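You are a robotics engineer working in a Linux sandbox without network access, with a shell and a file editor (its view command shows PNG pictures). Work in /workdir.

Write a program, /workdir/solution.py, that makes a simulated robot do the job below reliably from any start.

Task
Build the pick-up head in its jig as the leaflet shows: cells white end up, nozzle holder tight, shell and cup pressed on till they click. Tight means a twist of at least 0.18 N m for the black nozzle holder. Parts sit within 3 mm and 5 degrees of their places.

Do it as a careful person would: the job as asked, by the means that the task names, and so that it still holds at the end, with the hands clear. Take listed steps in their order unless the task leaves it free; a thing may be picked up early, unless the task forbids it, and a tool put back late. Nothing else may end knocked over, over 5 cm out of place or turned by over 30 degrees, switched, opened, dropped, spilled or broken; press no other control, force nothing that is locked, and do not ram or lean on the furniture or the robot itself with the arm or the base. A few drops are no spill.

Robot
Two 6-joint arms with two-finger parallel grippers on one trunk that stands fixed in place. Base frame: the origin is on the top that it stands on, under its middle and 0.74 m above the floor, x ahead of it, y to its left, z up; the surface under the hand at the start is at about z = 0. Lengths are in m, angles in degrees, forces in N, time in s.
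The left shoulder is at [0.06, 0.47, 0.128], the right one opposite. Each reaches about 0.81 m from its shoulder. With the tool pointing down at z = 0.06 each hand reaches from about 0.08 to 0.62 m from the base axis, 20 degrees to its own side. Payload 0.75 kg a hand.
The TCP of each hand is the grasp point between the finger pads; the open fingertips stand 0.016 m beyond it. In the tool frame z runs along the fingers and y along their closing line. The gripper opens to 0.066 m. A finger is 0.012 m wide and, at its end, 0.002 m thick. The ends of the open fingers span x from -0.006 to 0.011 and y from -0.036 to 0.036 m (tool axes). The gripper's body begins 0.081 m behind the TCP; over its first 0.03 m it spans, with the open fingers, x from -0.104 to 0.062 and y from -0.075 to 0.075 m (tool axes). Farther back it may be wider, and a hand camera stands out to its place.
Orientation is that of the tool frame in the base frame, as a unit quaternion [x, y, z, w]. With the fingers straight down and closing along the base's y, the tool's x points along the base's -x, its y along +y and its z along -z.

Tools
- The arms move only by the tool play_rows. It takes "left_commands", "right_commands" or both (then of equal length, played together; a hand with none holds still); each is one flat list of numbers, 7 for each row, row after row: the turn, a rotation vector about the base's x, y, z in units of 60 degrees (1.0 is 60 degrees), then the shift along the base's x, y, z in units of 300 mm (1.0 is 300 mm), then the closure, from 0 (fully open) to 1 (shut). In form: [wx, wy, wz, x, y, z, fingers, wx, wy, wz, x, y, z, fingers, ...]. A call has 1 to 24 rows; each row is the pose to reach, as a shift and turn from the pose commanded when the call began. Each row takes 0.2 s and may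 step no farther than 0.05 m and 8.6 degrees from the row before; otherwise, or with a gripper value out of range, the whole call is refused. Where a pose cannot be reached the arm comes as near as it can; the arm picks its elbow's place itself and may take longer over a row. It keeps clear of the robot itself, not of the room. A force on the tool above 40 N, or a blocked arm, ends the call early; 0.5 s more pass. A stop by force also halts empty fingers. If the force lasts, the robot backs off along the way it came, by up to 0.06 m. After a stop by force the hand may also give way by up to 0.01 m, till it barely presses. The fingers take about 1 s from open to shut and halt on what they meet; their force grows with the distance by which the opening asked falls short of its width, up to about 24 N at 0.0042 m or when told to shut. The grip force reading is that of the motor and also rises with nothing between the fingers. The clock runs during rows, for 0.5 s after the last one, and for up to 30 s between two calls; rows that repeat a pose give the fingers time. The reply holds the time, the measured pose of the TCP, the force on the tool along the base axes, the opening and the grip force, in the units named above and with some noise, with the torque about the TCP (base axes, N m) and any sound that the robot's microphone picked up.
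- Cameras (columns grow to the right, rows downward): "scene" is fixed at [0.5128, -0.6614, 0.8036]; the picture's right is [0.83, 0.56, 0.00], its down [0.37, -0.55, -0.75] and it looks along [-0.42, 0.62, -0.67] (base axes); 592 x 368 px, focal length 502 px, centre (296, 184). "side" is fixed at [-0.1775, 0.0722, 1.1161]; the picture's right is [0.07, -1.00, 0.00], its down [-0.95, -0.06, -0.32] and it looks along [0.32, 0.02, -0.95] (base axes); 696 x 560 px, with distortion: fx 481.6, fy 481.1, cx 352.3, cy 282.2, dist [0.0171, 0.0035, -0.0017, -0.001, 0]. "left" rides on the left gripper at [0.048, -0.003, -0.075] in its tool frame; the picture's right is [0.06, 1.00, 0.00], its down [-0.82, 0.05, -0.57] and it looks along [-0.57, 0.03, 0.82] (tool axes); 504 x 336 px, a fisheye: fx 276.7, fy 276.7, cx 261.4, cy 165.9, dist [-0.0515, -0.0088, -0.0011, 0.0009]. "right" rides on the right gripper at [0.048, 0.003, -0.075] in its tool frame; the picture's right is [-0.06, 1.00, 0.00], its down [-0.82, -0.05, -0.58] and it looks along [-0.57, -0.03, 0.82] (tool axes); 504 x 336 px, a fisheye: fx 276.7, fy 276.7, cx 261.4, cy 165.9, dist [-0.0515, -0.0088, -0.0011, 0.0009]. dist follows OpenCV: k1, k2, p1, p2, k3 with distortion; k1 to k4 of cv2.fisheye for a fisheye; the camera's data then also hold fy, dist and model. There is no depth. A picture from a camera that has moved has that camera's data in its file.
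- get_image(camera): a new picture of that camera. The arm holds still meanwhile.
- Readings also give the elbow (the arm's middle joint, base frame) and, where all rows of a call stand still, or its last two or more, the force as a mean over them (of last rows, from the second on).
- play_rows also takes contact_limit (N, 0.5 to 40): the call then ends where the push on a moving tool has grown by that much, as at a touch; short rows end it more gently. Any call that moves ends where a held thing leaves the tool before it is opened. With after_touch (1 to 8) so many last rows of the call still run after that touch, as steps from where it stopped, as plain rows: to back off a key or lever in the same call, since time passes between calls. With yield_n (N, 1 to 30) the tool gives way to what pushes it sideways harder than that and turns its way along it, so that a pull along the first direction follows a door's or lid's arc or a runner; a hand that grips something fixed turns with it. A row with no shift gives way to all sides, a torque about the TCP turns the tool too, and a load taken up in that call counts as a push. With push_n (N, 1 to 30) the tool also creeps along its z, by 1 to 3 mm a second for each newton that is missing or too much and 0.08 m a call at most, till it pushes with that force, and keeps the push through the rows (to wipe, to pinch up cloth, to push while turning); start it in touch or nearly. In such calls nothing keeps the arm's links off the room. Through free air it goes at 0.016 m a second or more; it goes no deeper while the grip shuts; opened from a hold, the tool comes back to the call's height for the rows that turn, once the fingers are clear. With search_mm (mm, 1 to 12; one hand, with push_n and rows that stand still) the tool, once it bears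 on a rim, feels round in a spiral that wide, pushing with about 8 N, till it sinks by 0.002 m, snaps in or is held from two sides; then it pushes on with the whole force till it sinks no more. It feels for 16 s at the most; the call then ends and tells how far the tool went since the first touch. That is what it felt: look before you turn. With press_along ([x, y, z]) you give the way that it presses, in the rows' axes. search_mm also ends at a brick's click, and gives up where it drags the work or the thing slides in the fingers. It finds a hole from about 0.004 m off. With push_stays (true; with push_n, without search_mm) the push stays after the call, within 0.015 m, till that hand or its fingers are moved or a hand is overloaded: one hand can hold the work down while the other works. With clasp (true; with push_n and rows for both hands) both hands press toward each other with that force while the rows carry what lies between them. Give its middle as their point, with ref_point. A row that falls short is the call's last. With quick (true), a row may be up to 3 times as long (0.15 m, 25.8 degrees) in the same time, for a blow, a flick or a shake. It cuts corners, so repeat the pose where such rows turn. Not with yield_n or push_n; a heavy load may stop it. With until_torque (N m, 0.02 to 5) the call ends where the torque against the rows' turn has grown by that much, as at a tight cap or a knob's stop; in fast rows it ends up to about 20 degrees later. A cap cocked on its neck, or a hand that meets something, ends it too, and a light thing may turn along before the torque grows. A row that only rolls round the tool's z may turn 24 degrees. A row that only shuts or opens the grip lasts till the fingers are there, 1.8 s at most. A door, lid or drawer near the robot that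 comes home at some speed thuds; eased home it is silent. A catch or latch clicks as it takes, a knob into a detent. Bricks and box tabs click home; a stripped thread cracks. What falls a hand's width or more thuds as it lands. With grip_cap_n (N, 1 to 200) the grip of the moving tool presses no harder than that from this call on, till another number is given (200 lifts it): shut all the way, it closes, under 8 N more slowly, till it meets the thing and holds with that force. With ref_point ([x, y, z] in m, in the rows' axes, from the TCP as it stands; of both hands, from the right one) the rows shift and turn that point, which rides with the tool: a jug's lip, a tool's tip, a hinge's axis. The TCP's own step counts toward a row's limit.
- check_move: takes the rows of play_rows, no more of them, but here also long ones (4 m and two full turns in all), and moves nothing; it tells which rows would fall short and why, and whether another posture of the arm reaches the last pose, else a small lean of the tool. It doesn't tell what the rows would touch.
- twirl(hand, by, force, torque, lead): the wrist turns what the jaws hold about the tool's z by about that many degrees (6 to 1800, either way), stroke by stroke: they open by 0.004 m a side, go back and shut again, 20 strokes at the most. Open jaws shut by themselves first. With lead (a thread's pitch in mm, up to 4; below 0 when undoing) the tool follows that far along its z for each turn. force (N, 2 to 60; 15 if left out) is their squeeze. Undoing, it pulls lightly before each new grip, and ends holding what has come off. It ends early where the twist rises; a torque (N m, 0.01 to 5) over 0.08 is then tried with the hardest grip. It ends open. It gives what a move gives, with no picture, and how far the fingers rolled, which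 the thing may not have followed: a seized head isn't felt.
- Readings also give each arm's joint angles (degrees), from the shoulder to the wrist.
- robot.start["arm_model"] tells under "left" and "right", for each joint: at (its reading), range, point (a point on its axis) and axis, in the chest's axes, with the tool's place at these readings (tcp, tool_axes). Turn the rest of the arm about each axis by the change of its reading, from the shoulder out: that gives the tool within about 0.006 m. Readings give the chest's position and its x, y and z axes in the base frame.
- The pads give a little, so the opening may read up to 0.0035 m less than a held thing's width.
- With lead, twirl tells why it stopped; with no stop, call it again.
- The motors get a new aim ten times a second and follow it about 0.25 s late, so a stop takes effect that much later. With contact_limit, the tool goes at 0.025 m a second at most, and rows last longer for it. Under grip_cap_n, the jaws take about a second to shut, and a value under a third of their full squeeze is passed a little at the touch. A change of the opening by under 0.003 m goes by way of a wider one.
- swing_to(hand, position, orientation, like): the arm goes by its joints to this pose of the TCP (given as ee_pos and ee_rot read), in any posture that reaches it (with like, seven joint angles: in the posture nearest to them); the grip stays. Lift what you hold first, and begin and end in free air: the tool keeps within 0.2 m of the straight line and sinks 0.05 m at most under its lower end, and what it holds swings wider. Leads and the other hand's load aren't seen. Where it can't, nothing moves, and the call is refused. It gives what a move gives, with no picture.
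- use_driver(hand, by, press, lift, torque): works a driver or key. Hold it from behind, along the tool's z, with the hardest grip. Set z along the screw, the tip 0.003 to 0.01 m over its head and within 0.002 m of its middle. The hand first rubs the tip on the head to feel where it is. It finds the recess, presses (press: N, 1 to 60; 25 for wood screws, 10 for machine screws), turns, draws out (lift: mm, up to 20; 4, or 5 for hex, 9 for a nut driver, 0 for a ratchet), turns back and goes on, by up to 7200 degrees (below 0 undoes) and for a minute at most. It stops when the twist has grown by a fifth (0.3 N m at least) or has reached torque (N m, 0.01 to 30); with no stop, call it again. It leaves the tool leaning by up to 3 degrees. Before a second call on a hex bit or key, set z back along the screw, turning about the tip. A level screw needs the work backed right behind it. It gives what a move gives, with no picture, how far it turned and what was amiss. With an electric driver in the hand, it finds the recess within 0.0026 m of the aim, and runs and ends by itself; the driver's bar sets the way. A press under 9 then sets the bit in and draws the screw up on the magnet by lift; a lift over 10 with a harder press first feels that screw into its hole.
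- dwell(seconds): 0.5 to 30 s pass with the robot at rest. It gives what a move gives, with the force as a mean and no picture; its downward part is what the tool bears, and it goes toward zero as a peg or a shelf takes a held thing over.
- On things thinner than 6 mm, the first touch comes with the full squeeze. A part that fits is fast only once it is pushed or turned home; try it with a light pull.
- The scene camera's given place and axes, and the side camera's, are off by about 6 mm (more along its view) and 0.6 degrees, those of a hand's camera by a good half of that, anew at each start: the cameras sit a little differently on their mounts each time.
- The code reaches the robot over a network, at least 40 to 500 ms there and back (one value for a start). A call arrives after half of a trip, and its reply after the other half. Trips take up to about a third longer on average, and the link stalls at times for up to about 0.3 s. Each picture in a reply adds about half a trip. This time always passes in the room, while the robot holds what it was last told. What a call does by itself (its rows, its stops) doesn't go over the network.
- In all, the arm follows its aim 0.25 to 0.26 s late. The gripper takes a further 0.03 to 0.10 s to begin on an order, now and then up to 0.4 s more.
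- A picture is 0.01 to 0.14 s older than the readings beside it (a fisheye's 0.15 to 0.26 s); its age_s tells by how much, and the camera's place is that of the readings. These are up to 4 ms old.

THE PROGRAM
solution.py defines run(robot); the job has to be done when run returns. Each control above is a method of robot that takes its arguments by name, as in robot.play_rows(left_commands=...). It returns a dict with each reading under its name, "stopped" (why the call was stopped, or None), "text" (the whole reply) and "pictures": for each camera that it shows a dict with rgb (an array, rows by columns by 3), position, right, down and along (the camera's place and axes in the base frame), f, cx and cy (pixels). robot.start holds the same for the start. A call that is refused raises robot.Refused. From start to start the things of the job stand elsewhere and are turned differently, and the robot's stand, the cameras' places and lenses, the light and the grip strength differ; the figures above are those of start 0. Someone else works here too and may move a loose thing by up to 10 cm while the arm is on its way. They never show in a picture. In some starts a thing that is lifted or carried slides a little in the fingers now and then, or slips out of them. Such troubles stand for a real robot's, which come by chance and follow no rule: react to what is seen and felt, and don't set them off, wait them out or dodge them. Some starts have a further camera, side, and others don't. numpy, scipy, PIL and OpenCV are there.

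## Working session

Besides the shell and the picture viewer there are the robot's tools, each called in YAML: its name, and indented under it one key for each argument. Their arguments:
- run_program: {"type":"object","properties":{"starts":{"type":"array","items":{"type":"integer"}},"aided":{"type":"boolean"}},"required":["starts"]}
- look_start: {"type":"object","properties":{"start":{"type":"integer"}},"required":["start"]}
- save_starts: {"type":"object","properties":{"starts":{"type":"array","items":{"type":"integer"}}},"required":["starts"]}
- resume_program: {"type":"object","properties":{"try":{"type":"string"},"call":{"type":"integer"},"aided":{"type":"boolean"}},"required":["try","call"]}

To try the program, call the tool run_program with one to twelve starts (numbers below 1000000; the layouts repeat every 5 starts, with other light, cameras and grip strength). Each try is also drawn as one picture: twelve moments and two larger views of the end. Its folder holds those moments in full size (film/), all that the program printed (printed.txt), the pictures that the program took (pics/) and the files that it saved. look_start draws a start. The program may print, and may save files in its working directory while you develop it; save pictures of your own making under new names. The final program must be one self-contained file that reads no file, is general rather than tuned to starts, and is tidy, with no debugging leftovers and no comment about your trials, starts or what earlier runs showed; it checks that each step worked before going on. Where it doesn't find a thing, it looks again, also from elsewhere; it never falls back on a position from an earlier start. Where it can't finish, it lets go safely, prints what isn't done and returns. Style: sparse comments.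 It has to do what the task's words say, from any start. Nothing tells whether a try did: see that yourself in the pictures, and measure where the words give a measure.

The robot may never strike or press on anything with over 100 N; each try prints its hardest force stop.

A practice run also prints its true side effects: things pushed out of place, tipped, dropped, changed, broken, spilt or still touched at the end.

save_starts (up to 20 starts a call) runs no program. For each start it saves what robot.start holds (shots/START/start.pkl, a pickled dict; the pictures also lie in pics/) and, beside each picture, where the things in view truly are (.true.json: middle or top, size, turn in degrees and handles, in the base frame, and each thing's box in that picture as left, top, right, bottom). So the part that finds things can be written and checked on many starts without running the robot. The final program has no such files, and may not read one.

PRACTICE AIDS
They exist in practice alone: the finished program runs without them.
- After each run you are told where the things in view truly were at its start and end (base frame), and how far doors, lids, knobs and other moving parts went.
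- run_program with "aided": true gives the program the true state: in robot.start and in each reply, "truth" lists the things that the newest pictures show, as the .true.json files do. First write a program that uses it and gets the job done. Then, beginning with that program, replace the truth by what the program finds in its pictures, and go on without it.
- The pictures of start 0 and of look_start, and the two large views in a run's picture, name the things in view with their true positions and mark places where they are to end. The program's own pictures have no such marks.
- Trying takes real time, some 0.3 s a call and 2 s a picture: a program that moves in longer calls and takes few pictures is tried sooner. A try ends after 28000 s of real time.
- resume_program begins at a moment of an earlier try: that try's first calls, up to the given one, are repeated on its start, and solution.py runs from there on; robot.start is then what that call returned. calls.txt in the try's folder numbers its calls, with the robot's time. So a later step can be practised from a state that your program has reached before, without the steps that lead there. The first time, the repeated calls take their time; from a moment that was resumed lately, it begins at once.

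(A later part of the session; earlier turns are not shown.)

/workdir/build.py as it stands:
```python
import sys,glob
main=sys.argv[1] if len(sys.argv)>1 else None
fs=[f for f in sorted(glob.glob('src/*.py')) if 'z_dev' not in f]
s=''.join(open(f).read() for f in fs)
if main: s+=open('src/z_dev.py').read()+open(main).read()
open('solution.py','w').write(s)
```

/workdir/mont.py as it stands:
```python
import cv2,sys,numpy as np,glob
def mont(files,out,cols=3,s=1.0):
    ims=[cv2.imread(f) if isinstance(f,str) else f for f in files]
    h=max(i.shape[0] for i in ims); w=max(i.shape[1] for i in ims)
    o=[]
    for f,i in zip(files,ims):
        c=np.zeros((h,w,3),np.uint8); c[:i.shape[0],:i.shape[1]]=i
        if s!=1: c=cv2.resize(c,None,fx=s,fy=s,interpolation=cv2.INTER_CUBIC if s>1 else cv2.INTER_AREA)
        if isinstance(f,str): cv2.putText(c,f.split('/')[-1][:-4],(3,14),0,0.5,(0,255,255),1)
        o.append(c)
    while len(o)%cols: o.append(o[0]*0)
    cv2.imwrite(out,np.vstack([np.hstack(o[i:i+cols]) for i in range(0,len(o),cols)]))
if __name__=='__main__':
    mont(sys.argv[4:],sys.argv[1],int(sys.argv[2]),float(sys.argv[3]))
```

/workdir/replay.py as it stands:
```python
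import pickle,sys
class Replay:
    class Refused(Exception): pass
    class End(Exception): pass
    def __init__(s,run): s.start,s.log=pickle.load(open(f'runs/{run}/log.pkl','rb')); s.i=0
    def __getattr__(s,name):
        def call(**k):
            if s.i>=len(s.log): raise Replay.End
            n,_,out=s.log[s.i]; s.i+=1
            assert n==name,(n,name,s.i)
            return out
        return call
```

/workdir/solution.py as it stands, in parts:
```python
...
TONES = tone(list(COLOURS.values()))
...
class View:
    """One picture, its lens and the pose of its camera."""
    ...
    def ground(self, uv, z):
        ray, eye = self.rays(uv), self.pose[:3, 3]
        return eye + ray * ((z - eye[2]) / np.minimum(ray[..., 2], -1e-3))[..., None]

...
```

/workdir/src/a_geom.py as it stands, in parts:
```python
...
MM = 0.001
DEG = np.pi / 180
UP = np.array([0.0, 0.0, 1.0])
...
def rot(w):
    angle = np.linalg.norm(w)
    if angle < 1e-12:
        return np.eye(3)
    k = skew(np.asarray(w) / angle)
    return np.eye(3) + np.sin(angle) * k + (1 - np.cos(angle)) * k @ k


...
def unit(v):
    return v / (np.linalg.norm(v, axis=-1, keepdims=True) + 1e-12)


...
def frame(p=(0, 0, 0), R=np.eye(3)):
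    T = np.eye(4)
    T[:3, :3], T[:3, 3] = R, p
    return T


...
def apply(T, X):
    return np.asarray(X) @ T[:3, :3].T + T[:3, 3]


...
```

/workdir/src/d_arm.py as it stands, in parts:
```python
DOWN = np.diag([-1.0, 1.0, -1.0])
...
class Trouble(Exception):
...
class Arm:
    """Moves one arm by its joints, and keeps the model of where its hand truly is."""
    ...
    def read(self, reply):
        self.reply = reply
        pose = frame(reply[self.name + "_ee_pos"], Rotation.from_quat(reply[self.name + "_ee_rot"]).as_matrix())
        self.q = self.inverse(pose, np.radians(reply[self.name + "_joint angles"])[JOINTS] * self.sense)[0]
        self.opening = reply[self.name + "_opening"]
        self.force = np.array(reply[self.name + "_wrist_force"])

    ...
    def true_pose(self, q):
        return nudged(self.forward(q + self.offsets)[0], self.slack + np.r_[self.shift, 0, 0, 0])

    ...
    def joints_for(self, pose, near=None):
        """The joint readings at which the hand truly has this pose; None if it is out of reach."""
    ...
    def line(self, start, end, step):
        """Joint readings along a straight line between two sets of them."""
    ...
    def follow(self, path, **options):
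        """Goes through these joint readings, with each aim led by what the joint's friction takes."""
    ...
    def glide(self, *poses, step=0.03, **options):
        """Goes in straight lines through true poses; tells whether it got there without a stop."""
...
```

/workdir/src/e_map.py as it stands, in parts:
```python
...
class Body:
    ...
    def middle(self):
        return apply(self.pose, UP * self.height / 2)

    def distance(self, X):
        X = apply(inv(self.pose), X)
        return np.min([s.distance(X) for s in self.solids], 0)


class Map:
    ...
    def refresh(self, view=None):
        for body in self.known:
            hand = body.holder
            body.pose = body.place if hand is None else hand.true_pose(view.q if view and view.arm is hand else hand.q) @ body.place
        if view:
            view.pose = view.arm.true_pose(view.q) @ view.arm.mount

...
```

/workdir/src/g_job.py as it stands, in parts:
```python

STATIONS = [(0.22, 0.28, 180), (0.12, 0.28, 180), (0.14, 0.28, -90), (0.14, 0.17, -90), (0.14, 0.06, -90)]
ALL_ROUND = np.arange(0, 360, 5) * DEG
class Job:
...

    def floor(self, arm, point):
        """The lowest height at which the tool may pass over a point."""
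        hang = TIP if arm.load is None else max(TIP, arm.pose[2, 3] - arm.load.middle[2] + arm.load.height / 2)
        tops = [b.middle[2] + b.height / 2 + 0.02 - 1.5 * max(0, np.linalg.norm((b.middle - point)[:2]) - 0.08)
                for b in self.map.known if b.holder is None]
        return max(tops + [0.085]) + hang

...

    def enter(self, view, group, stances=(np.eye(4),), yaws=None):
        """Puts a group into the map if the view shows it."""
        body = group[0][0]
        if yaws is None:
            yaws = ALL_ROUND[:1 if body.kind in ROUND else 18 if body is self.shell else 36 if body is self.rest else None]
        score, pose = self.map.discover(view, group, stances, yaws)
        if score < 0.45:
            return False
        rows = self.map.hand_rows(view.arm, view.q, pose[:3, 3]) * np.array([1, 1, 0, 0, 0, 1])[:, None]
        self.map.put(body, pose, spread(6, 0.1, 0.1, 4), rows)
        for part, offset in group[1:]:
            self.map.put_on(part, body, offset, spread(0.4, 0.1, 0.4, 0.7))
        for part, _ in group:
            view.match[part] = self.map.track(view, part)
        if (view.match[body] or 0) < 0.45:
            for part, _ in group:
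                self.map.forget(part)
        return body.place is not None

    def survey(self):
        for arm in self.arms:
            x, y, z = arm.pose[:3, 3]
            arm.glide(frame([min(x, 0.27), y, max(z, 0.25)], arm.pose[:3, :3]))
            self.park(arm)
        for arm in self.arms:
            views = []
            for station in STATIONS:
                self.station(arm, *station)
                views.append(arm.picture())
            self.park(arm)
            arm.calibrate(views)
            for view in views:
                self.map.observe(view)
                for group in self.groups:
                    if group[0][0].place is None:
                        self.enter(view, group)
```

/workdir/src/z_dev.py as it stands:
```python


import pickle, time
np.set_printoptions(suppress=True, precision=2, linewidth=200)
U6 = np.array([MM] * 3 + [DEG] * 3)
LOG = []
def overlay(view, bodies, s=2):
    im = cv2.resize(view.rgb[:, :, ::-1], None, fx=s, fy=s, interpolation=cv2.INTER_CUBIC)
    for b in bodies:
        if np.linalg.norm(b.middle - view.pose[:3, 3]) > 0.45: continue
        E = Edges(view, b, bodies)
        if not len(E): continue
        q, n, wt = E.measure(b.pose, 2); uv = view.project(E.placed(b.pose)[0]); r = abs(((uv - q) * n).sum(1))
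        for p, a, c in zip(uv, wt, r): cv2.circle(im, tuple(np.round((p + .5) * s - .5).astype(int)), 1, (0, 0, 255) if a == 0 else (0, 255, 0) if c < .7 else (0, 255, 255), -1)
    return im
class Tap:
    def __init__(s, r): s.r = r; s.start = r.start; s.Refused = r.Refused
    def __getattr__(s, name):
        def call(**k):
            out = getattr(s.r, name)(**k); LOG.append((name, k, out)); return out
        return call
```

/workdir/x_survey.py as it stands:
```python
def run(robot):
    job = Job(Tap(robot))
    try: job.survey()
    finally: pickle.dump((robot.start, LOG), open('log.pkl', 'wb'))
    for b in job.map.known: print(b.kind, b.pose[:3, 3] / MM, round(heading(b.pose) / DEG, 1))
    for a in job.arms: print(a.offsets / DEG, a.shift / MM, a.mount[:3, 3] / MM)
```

```bash
cd /workdir; python3 - <<'E'
import pickle,numpy as np,solution as S
for r in ('008_start1','008_start3','008_start0'):
    st,L=pickle.load(open(f'runs/{r}/log.pkl','rb'))
    print(st['left_ee_pos'],st['left_elbow'],st['left_joint angles'])
    for n,k,o in L[:2]: print(o['left_ee_pos'],o['left_elbow'],o['left_joint angles'],o['left_wrist_force'])
class Fake: start=st
a=S.Arm(Fake,'left')
for z in(.03,.08,.14,.2,.26):
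    print(z,[int(a.joints_for(S.frame([.06,.47-r,z],S.DOWN))[1]/S.DEG) for r in(.14,.17,.2,.23,.26,.3)])
for s in range(20):
    st=pickle.load(open(f'shots/{s}/start.pkl','rb')); print(s,st['left_ee_pos'],st['left_elbow'],st['right_ee_pos'],st['right_elbow'])
E
python3 mont.py v/a.png 2 1 runs/008_start1/film/11*.png shots/3/pics/000_side.png shots/3/pics/000_scene.png shots/2/pics/000_side.png
```

```text
[0.3332, 0.4006, 0.3237] [0.058, 0.4699, 0.4339] [14.3, -11.5, 0.0, 84.2, -0.1, 108.1, 14.2]
[0.2681, 0.4025, 0.3261] [0.0001, 0.4898, 0.427] [18.2, -23.2, 0.0, 94.0, -0.2, 109.5, 18.1] [4.6, -1.5, 3.1]
[0.2336, 0.3691, 0.2776] [-0.0199, 0.517, 0.4189] [30.2, -28.9, 0.0, 107.8, 0.0, 101.3, -1.4] [-0.5, 1.4, -3.2]
[0.3179, 0.3924, 0.3217] [0.045, 0.474, 0.4339] [16.8, -14.1, 0.0, 87.1, -0.1, 107.7, 16.7]
[0.2671, 0.3947, 0.3237] [0.002, 0.4911, 0.4272] [20.1, -23.0, 0.0, 94.3, -0.2, 109.1, 20.2] [3.5, -1.6, 2.6]
[0.2249, 0.3571, 0.2645] [-0.019, 0.5231, 0.419] [33.7, -29.3, 0.0, 110.6, 0.7, 99.3, -5.0] [-0.1, 0.6, -2.4]
[0.3119, 0.3808, 0.2586] [0.033, 0.48, 0.4317] [19.5, -16.7, 0.0, 101.8, 0.1, 95.7, 19.4]
[0.267, 0.3816, 0.2622] [-0.0049, 0.4981, 0.4262] [23.2, -24.6, 0.0, 107.6, 0.0, 97.5, 23.0] [2.5, -1.4, 2.3]
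[0.1995, 0.3312, 0.2425] [-0.0151, 0.5429, 0.416] [44.4, -31.2, 0.0, 116.1, 0.5, 94.4, -15.6] [2.8, -2.2, 3.2]
0.03 [-28, -21, -15, -9, -4, 2]
0.08 [-37, -29, -22, -16, -10, -3]
0.14 [-41, -34, -28, -21, -15, -8]
0.2 [-42, -36, -30, -24, -18, -10]
0.26 [-41, -35, -29, -24, -18, -11]
0 [0.3119, 0.3808, 0.2586] [0.033, 0.48, 0.4317] [0.3958, -0.4705, 0.2035] [0.1, -0.4701, 0.431]
1 [0.3332, 0.4006, 0.3237] [0.058, 0.4699, 0.4339] [0.3009, -0.4697, 0.3252] [0.0181, -0.47, 0.431]
2 [0.3064, 0.4678, 0.3179] [0.022, 0.47, 0.4309] [0.3953, -0.4701, 0.2031] [0.1, -0.4701, 0.431]
3 [0.3179, 0.3924, 0.3217] [0.045, 0.474, 0.4339] [0.3008, -0.47, 0.3248] [0.0181, -0.47, 0.431]
4 [0.3959, 0.4705, 0.2378] [0.0989, 0.4701, 0.431] [0.3292, -0.3702, 0.2441] [0.0499, -0.474, 0.434]
5 [0.3147, 0.4836, 0.246] [0.0179, 0.4679, 0.4308] [0.3957, -0.4706, 0.2035] [0.1001, -0.47, 0.4309]
6 [0.3655, 0.4038, 0.3124] [0.085, 0.4639, 0.4329] [0.3007, -0.4697, 0.3252] [0.018, -0.4698, 0.4309]
7 [0.3426, 0.4195, 0.298] [0.0559, 0.4709, 0.434] [0.3951, -0.4701, 0.2034] [0.1001, -0.47, 0.431]
8 [0.2492, 0.3368, 0.3518] [0.0259, 0.4939, 0.431] [0.3007, -0.47, 0.325] [0.0181, -0.47, 0.431]
9 [0.3959, 0.4705, 0.2441] [0.0989, 0.4699, 0.4311] [0.279, -0.4072, 0.2501] [-0.0059, -0.4889, 0.4258]
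10 [0.2965, 0.3477, 0.3159] [0.0429, 0.4789, 0.433] [0.2894, 0.0064, 0.2181] [0.174, -0.2329, 0.2841]
11 [0.2894, 0.3869, 0.2818] [0.014, 0.4872, 0.4302] [0.3008, -0.4699, 0.325] [0.0182, -0.4699, 0.4311]
12 [0.3761, 0.4214, 0.2527] [0.083, 0.4661, 0.4329] [0.2883, 0.0074, 0.2176] [0.1751, -0.2301, 0.2782]
13 [0.2885, 0.3037, 0.3517] [0.0669, 0.4649, 0.4339] [0.3006, -0.4701, 0.3246] [0.0179, -0.47, 0.4309]
14 [0.3955, 0.4706, 0.2035] [0.0992, 0.47, 0.431] [0.3239, -0.4481, 0.319] [0.0398, -0.472, 0.4332]
15 [0.3078, 0.4497, 0.2655] [0.0129, 0.474, 0.4299] [0.3956, -0.4705, 0.2033] [0.1, -0.4699, 0.431]
16 [0.3256, 0.4668, 0.3199] [0.041, 0.4702, 0.433] [0.3008, -0.4696, 0.3252] [0.0181, -0.4699, 0.431]
17 [0.349, 0.4665, 0.2914] [0.0568, 0.4699, 0.4341] [0.3952, -0.4701, 0.2031] [0.1, -0.4701, 0.4309]
18 [0.315, 0.484, 0.2465] [0.0181, 0.4681, 0.4309] [0.3006, -0.4701, 0.3248] [0.0182, -0.4699, 0.4309]
19 [0.3963, 0.4706, 0.2598] [0.1001, 0.4698, 0.431] [0.2701, -0.3913, 0.2659] [-0.0059, -0.4948, 0.4259]
```

View /workdir/v/a.png

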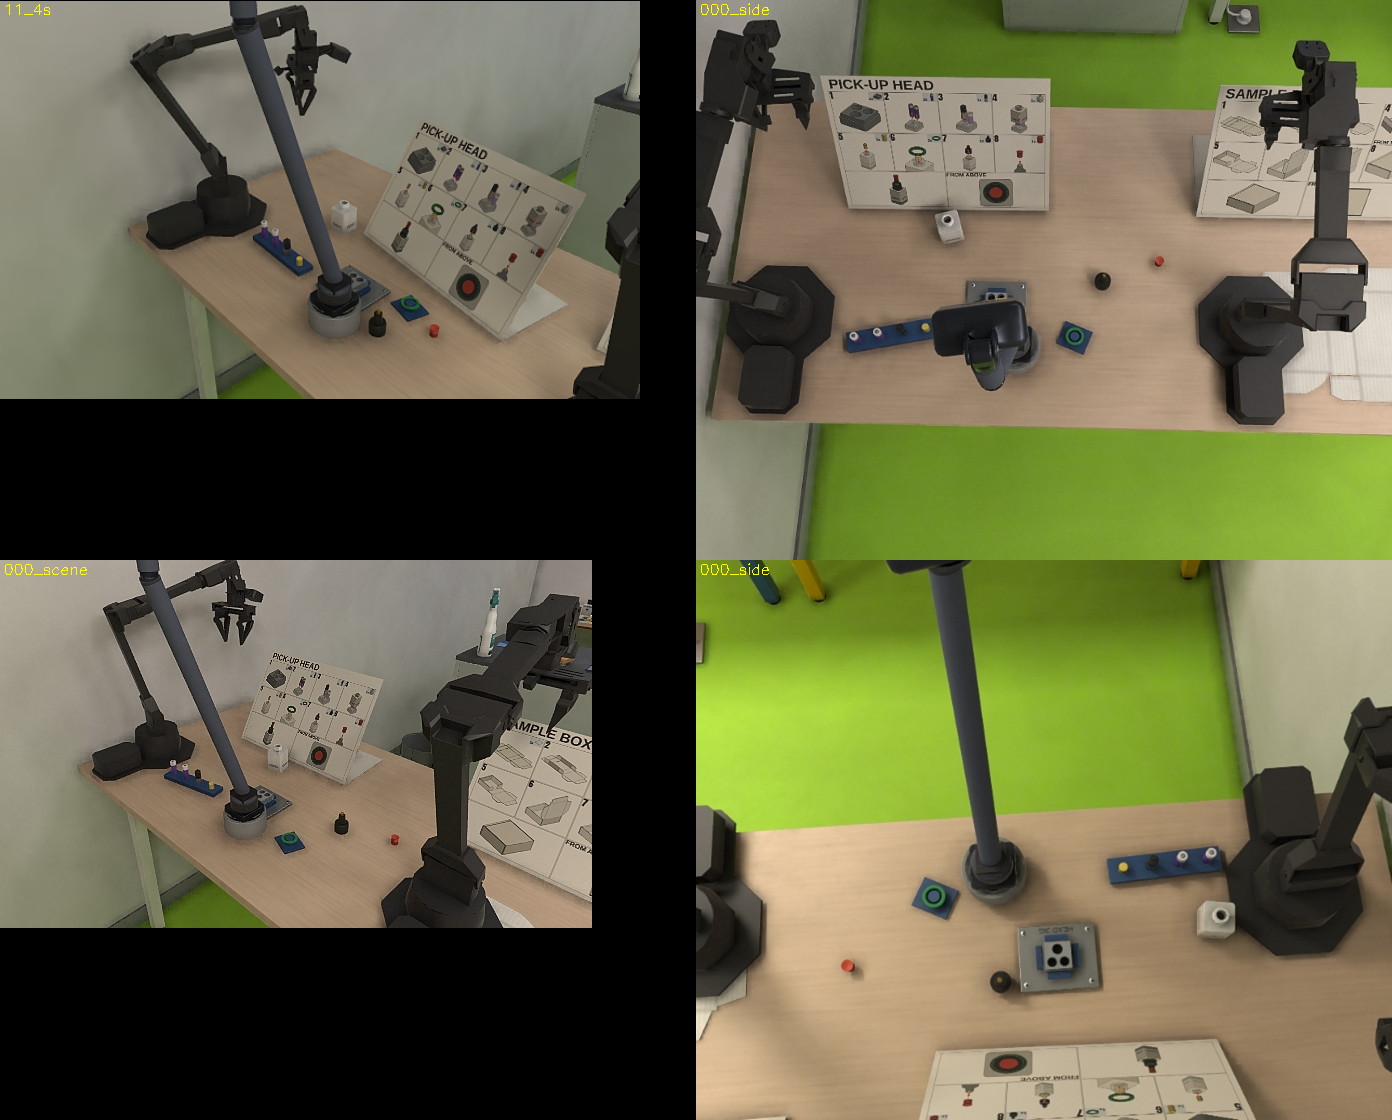

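```bash
cd /workdir; cat > src/f_room.py <<'E'


# Balls (x, y, z, radius) for the hand behind its fingers, the robot's leaning mast and the arms' feet.
HAND = np.array([[-85, 0, -105, 26], [-50, 0, -100, 24], [48, 0, -85, 15], [0, 0, -110, 36],
                 [0, 58, -97, 20], [0, -58, -97, 20]]) * MM
TRUNK = np.array([[0, 0, 0.012, 0.046], [0, 0, 0.05, 0.034]]
                 + [[0.02 - 0.32 * z, 0, z, 0.018] for z in np.arange(0.06, 0.5, 0.015)]
                 + [[x, y, z, r] for y in (-0.47, 0.47) for x, z, r in
                    ((0.06, 0.03, 0.065), (0.06, 0.12, 0.05), (0.06, 0.19, 0.03), (-0.07, 0.02, 0.05))])
LEAFLET_FOOT, LEAFLET_LEAN = 0.27, 0.5


def hand_balls(pose, opening):
    z = np.array([16, 8, 0, -8, -16, -30, -45, -65])
    back, front = np.interp(z, [-40, 16], [-21, -2]), np.interp(z, [-40, 16], [21, 10])
    thick = np.interp(z, [-45, 16], [30, 2])
    fingers = [np.c_[x * MM, s * (y * MM + opening / 2), z * MM, 0 * z]
               for x in (back, (back + front) / 2, front) for y in (0 * z, thick) for s in (-1, 1)]
    balls = np.vstack(fingers + [HAND])
    return apply(pose, balls[:, :3]), balls[:, 3]


def crowding(pose, opening, bodies=()):
    """Zero for a hand with room all round, about one where it comes close to touching something."""
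    X, r = hand_balls(pose, opening)
    trunk = (np.linalg.norm(X[:, None] - TRUNK[:, :3], axis=-1) - TRUNK[:, 3] - r[:, None]).min()
    leaflet = ((LEAFLET_FOOT + LEAFLET_LEAN * X[:, 2] - X[:, 0]) * 0.9 - r).min()
    wanted = 0.007 + r * 0.4
    lacks = [(0.03 - trunk) / 0.015, (0.015 - leaflet) / 0.025] + [((wanted - b.distance(X) + r) / wanted).max() for b in bodies]
    return (np.clip(lacks, 0, None) ** 2).sum()


def elbow_out(q):
    """How far the upper arm sticks out beyond the arm's own foot, where a wall may be."""
    return (0.025 - 0.3 * np.sin(q[1])) * np.sin(q[0]) + 0.045 * abs(np.cos(q[0])) - 0.112


def swung(pose, point, turn):
    return frame(point, rot(turn)) @ frame(-point) @ pose


def raised(pose, height):
    return frame(UP * height) @ pose


def pointing_down(point, yaw):
    return frame(point, rot(UP * yaw) @ DOWN)


def tucked(arm, pose, near=None):
    """Joint readings for a pose, with the hand leaning outward as far as it takes to keep the elbow in."""
    axis = unit(np.cross(UP, pose[:3, 3] - arm.shoulder))
    for lean in np.arange(0, 50, 2) * DEG:
        q = arm.joints_for(swung(pose, pose[:3, 3], axis * lean), near)
        if q is None or elbow_out(q) < 0:
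            return q
E
python3 - <<'E'
s=open('/workdir/src/g_job.py').read()
a=s.index('    def floor'); b=s.index('    def enter')
s=s[:a]+'''    def headroom(self, arm, pose):
        """How far a pose has to be raised to pass over everything that stands on the bench."""
        X, r = hand_balls(pose, arm.opening)
        if arm.load:
            X, r = np.vstack([X, apply(pose @ arm.load.place, [0 * UP, arm.load.height * UP])]), np.r_[r, 0.005, 0.005]
        tops = [b.middle[2] + b.height / 2 + 0.02 - 1.5 * (np.linalg.norm((X - b.middle)[:, :2], axis=1) - r - 0.05).clip(0)
                for b in self.map.known if b.holder is None]
        return max(0, (np.max(tops + [0.085 + 0 * r], 0) + r - X[:, 2]).max())

    def overhead(self, arm, q):
        pose = arm.true_pose(q)
        lifts = np.linspace(self.headroom(arm, pose), 0, 6)
        return next((p for p in (tucked(arm, raised(pose, h), q) for h in lifts) if p is not None), q)

    def travel(self, arm, goal):
        """Up, across and down to a pose, round the mast where it is in the way."""
        self.map.refresh()
        end = tucked(arm, goal)
        if end is None:
            raise Trouble(f"the {arm.name} arm cannot reach {goal[:3, 3].round(3)}")
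        aside = arm.joints_for(pointing_down([0.17, 0.15 * arm.side, 0.16], -arm.side * 70 * DEG))
        routes = []
        for keys in ([arm.q, end], [arm.q, np.r_[aside[:5], arm.q[5]], np.r_[aside[:5], end[5]], end]):
            across = [self.overhead(arm, q) for q in [arm.q] + [q for a, b in zip(keys, keys[1:]) for q in arm.line(a, b, 0.03)]]
            worst = max(crowding(arm.true_pose(q), arm.opening) for q in across)
            routes.append((max(worst, 0.3) + 0.01 * len(across), across))
            if worst < 0.3:
                break
        across = min(routes, key=lambda r: r[0])[1]
        if not arm.follow(arm.line(arm.q, across[0], 0.02) + across[1:] + arm.line(across[-1], end, 0.015)):
            raise Trouble(f"the {arm.name} arm was stopped on its way: {arm.reply['stopped']}")
        self.map.refresh()

    def station(self, arm, x, y, facing, z=0.24):
        self.travel(arm, pointing_down([x, y * arm.side, z], facing * arm.side * DEG))

    def park(self, arm):
        self.station(arm, 0.28, 0.38, -30, 0.28)

'''+s[b:]
s=s.replace('''            x, y, z = arm.pose[:3, 3]
            arm.glide(frame([min(x, 0.27), y, max(z, 0.25)], arm.pose[:3, :3]))
''','''            x, y, z = arm.pose[:3, 3]
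            if z < 0.27:
                arm.glide(frame([min(x, 0.32), y, 0.28], arm.pose[:3, :3]))
''')
s=s.replace("STATIONS = [(0.22, 0.28, 180), (0.12, 0.28, 180), (0.14, 0.28, -90), (0.14, 0.17, -90), (0.14, 0.06, -90)]","STATIONS = [(0.22, 0.24, 180), (0.1, 0.27, -90), (0.12, 0.22, -90), (0.13, 0.15, -90), (0.14, 0.06, -90)]")
open('/workdir/src/g_job.py','w').write(s)
E
python3 build.py x_survey.py
```

```text
(no output)
```

run_program:
  starts: [1,2,3]

```text
start 1: the program ran to its end; ended at 58 s after 28 calls; force stops 0; side effects: none; picture: runs/009_start1/film.png
truly, at the start (base frame, m): purple cell middle [0.064, 0.304, 0.029], turned 87.0 degrees; purple cell middle [0.061, 0.259, 0.029], turned 87.0 degrees; small air pump middle [0.058, 0.214, 0.03], turned 87.0 degrees; yellow filter middle [0.056, 0.169, 0.016], turned 87.0 degrees; green seal ring middle [0.131, -0.076, 0.015], turned 74.0 degrees; white shell middle [0.243, 0.225, 0.035], turned -88.0 degrees; black nozzle holder middle [0.039, -0.076, 0.026], turned 95.0 degrees; red suction cup middle [0.109, -0.152, 0.009], turned 117.0 degrees; leaflet middle [0.389, -0.58, 0.133], turned -90.0 degrees; white sample box right lid wing middle [0.151, -0.549, 0.002], turned to 0.0 degrees (shut 90.0, open 0.0); white sample box right back ear middle [0.162, -0.65, 0.002], turned to 0.0 degrees (shut 90.0, open 0.0); white sample box lid middle [0.05, -0.552, 0.002], turned to -0.0 degrees (shut 90.0, open 0.0); white sample box back wall middle [0.05, -0.649, 0.002], turned to -0.0 degrees (shut 90.0, open 0.0)
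truly, at the end (base frame, m): purple cell middle [0.064, 0.304, 0.029], turned 87.0 degrees; purple cell middle [0.061, 0.259, 0.029], turned 87.0 degrees; small air pump middle [0.058, 0.214, 0.03], turned 87.0 degrees; yellow filter middle [0.056, 0.169, 0.016], turned 87.0 degrees; green seal ring middle [0.131, -0.076, 0.015], turned 74.0 degrees; white shell middle [0.243, 0.225, 0.035], turned -88.0 degrees; black nozzle holder middle [0.039, -0.076, 0.026], turned 95.0 degrees; red suction cup middle [0.109, -0.152, 0.009], turned 117.0 degrees; leaflet middle [0.389, -0.58, 0.133], turned -90.0 degrees; white sample box right lid wing middle [0.151, -0.549, 0.002], turned to 0.0 degrees (shut 90.0, open 0.0); leaflet middle [0.313, -0.055, 0.133], turned -100.0 degrees; parts block middle [0.06, 0.236, 0.007], turned -93.0 degrees; white sample box lid middle [0.05, -0.552, 0.002], turned to -0.0 degrees (shut 90.0, open 0.0); white sample box right back ear middle [0.162, -0.65, 0.002], turned to 0.0 degrees (shut 90.0, open 0.0); seal rest middle [0.131, -0.076, 0.008], turned -106.0 degrees
truly, parts that move: white sample box right lid wing turns from 90 (shut) to 0 (open) degrees: 0 at the start, 0 to 0 on the way, 0 at the end; white sample box right back ear turns from 90 (shut) to 0 (open) degrees: 0 at the start, 0 to 0 on the way, 0 at the end; white sample box lid turns from 90 (shut) to 0 (open) degrees: -0 at the start, -0 to -0 on the way, -0 at the end; white sample box back wall turns from 90 (shut) to 0 (open) degrees: -0 at the start, -0 to -0 on the way, -0 at the end
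jig [93.65 39.64  0.02] -0.1
end plate [93.51 39.69  8.04] -0.2
rack [ 63.66 236.79  -0.03] 86.5
rest [134.73 -76.54   0.  ] 74.1
cell [ 64.92 259.01   3.97] 86.5
cell [ 67.74 304.13   3.98] 86.5
pump [ 62.06 214.46   3.95] 86.5
shell [246.6  224.92   0.01] 2.5
filter [ 59.43 169.01   3.93] 86.5
seal ring [134.68 -76.9   12.02] 74.1
nozzle holder [ 41.74 -76.51   0.  ] -1.4
cup [ 112.5  -153.27   -0.  ] -1.2
[ 0.46  0.36 -0.47 -1.69 -0.07  0.91] [-0.22 -1.59  0.08] [ 49.99  -6.58 -74.38]
[-0.37  0.28 -0.34  1.79 -0.34 -1.04] [0.22 1.59 0.26] [ 46.32   7.93 -67.09]

start 2: the program ran to its end; ended at 54 s after 29 calls; force stops 0; side effects: none; picture: runs/009_start2/film.png
truly, at the start (base frame, m): purple cell middle [0.003, 0.338, 0.029], turned 93.0 degrees; purple cell middle [0.005, 0.293, 0.029], turned 93.0 degrees; small air pump middle [0.007, 0.248, 0.03], turned 93.0 degrees; yellow filter middle [0.009, 0.203, 0.016], turned 93.0 degrees; green seal ring middle [0.033, -0.097, 0.015], turned 63.0 degrees; white shell middle [0.104, 0.336, 0.035], turned -98.0 degrees; black nozzle holder middle [0.173, 0.001, 0.026], turned 103.0 degrees; red suction cup middle [0.131, -0.231, 0.009], turned 115.0 degrees; leaflet middle [0.439, -0.53, 0.133], turned -90.0 degrees; white sample box right lid wing middle [0.201, -0.499, 0.002], turned to 0.0 degrees (shut 90.0, open 0.0); white sample box right back ear middle [0.212, -0.6, 0.002], turned to 0.0 degrees (shut 90.0, open 0.0); white sample box right side middle [0.212, -0.702, 0.002], turned to -0.0 degrees (shut 90.0, open 0.0); white sample box lid middle [0.1, -0.502, 0.002], turned to -0.0 degrees (shut 90.0, open 0.0); white sample box lid flap middle [0.1, -0.41, 0.002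], turned to 0.0 degrees (shut 90.0, open 0.0); white sample box back wall middle [0.1, -0.599, 0.002], turned to -0.0 degrees (shut 90.0, open 0.0); white sample box middle [0.1, -0.702, 0.002], turned 0.0 degrees
truly, at the end (base frame, m): purple cell middle [0.003, 0.338, 0.029], turned 93.0 degrees; purple cell middle [0.005, 0.293, 0.029], turned 93.0 degrees; small air pump middle [0.007, 0.248, 0.03], turned 93.0 degrees; yellow filter middle [0.009, 0.203, 0.016], turned 93.0 degrees; green seal ring middle [0.033, -0.097, 0.015], turned 63.0 degrees; white shell middle [0.104, 0.336, 0.035], turned -98.0 degrees; black nozzle holder middle [0.173, 0.001, 0.026], turned 103.0 degrees; red suction cup middle [0.131, -0.231, 0.009], turned 115.0 degrees; leaflet middle [0.439, -0.53, 0.133], turned -90.0 degrees; white sample box right lid wing middle [0.201, -0.499, 0.002], turned to 0.0 degrees (shut 90.0, open 0.0); white sample box lid flap middle [0.1, -0.41, 0.002], turned to 0.0 degrees (shut 90.0, open 0.0); leaflet middle [0.369, 0.106, 0.133], turned -92.0 degrees; white sample box lid middle [0.1, -0.502, 0.002], turned to -0.0 degrees (shut 90.0, open 0.0); white sample box right back ear middle [0.212, -0.6, 0.002], turned to 0.0 degrees (shut 90.0, open 0.0); white sample box back wall middle [0.1, -0.599, 0.002], turned to -0.0 degrees (shut 90.0, open 0.0); parts block middle [0.006, 0.271, 0.007], turned -87.0 degrees
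truly, parts that move: white sample box right lid wing turns from 90 (shut) to 0 (open) degrees: 0 at the start, 0 to 0 on the way, 0 at the end; white sample box right back ear turns from 90 (shut) to 0 (open) degrees: 0 at the start, 0 to 0 on the way, 0 at the end; white sample box right side turns from 90 (shut) to 0 (open) degrees: -0 at the start, -0 to -0 on the way, -0 at the end; white sample box lid turns from 90 (shut) to 0 (open) degrees: -0 at the start, -0 to -0 on the way, -0 at the end; white sample box lid flap turns from 90 (shut) to 0 (open) degrees: 0 at the start, 0 to 0 on the way, 0 at the end; white sample box back wall turns from 90 (shut) to 0 (open) degrees: -0 at the start, -0 to -0 on the way, -0 at the end
jig [150.72  88.63   0.01] -0.9
end plate [150.91  88.54   8.05] -1.0
rack [ 18.74 271.51  -0.01] 92.2
rest [ 40.54 -96.52   0.  ] 62.7
cell [ 17.58 293.71   4.02] 92.2
cell [ 16.11 339.03   4.06] 92.3
pump [ 19.65 249.06   3.97] 92.2
shell [117.97 335.2   -0.  ] 80.5
filter [ 21.5  203.65   3.93] 92.3
seal ring [ 40.28 -96.84  12.  ] 62.7
nozzle holder [182.65  -0.64   0.  ] 3.6
cup [ 137.68 -232.53   -0.  ] 0.4
[-1.07 -1.01 -0.14  5.15 -3.76 -1.96] [ 0.08 -1.01 -1.32] [ 46.8    0.31 -73.38]
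[ 0.89  0.17 -0.55  0.39  0.22 -1.73] [-0.08  1.01  0.61] [ 44.42   4.95 -68.7 ]

start 3: the program ran to its end; ended at 60 s after 28 calls; force stops 0; side effects: none; picture: runs/009_start3/film.png
truly, at the start (base frame, m): purple cell middle [0.009, 0.309, 0.029], turned 102.0 degrees; purple cell middle [0.018, 0.265, 0.029], turned 102.0 degrees; small air pump middle [0.027, 0.221, 0.03], turned 102.0 degrees; yellow filter middle [0.036, 0.177, 0.016], turned 102.0 degrees; green seal ring middle [0.027, -0.118, 0.015], turned 68.0 degrees; white shell middle [0.248, 0.142, 0.035], turned -74.0 degrees; black nozzle holder middle [0.144, -0.174, 0.026], turned 117.0 degrees; red suction cup middle [0.189, -0.29, 0.009], turned 115.0 degrees; leaflet middle [0.389, -0.58, 0.133], turned -90.0 degrees; leaflet middle [0.392, 0.15, 0.133], turned -89.0 degrees; white sample box right lid wing middle [0.151, -0.549, 0.002], turned to 0.0 degrees (shut 90.0, open 0.0); white sample box right back ear middle [0.162, -0.65, 0.002], turned to 0.0 degrees (shut 90.0, open 0.0); white sample box lid middle [0.05, -0.552, 0.002], turned to -0.0 degrees (shut 90.0, open 0.0); white sample box back wall middle [0.05, -0.649, 0.002], turned to -0.0 degrees (shut 90.0, open 0.0)
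truly, at the end (base frame, m): purple cell middle [0.009, 0.309, 0.029], turned 102.0 degrees; purple cell middle [0.018, 0.265, 0.029], turned 102.0 degrees; small air pump middle [0.027, 0.221, 0.03], turned 102.0 degrees; yellow filter middle [0.036, 0.177, 0.016], turned 102.0 degrees; green seal ring middle [0.027, -0.118, 0.015], turned 68.0 degrees; white shell middle [0.248, 0.142, 0.035], turned -74.0 degrees; black nozzle holder middle [0.144, -0.174, 0.026], turned 117.0 degrees; red suction cup middle [0.189, -0.29, 0.009], turned 115.0 degrees; leaflet middle [0.389, -0.58, 0.133], turned -90.0 degrees; leaflet middle [0.392, 0.15, 0.133], turned -89.0 degrees; white sample box right lid wing middle [0.151, -0.549, 0.002], turned to 0.0 degrees (shut 90.0, open 0.0); white sample box lid middle [0.05, -0.552, 0.002], turned to -0.0 degrees (shut 90.0, open 0.0); parts block middle [0.023, 0.243, 0.007], turned -78.0 degrees; white sample box right back ear middle [0.162, -0.65, 0.002], turned to 0.0 degrees (shut 90.0, open 0.0)
truly, parts that move: white sample box right lid wing turns from 90 (shut) to 0 (open) degrees: 0 at the start, 0 to 0 on the way, 0 at the end; white sample box right back ear turns from 90 (shut) to 0 (open) degrees: 0 at the start, 0 to 0 on the way, 0 at the end; white sample box lid turns from 90 (shut) to 0 (open) degrees: -0 at the start, -0 to -0 on the way, -0 at the end; white sample box back wall turns from 90 (shut) to 0 (open) degrees: -0 at the start, -0 to -0 on the way, -0 at the end; white sample box left lid wing turns from 90 (shut) to 0 (open) degrees: 0 at the start, 0 to 0 on the way, 0 at the end
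jig [91.24 40.25  0.03] -0.2
end plate [90.98 40.32  8.07] -0.3
rack [ 23.47 244.4   -0.02] 101.6
rest [  27.74 -117.93   -0.02] 68.1
cell [ 18.75 266.17   4.02] 101.6
cell [  9.69 310.47   4.07] 101.6
pump [ 27.72 222.02   3.96] 101.6
shell [249.55 142.12  -0.  ] 16.9
filter [ 37.05 177.61   3.88] 101.6
seal ring [  27.57 -118.17   11.97] 68.1
nozzle holder [ 145.08 -173.44    0.02] -0.3
cup [ 191.02 -289.83   -0.01] -0.1
[-0.63 -0.49 -0.51  1.43  2.15  3.97] [ 2.17  0.44 -1.65] [ 49.76  -1.27 -73.16]
[ 0.21  0.05 -0.52 -0.65 -0.56  0.11] [-2.17 -0.44  0.59] [ 47.04   4.13 -75.66]
```

```bash
cd /workdir; cat > t1.py <<'E'
import solution as S, numpy as np, cv2, pickle
from solution import *
from replay import Replay
from mont import mont
v=View(pickle.load(open('shots/3/start.pkl','rb'))['pictures']['side'])
b=v.ground(np.array([[250.,209]]),0)[0]; t=v.ground(np.array([[250.,77]]),.265)[0]; print(b,t)
o=[]
for r in ('009_start1','009_start2','009_start3','008_start4'):
    st,L=pickle.load(open(f'runs/{r}/log.pkl','rb'))
    P=[list(x[2]['pictures'].values())[0] for x in L if x[0]=='get_image']
    for p in (P[3],P[8]):
        v=View(p); d=v.tones-TONES[0]
        o+=[v.rgb[:,:,::-1], np.clip(128+d[...,[2,0,1]]*[700,100,700],0,255).astype(np.uint8)]
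mont(o,'v/a.png',4,.8)
E
python3 t1.py
```

```text
[0.3  0.16 0.  ] [0.44 0.14 0.26]
```

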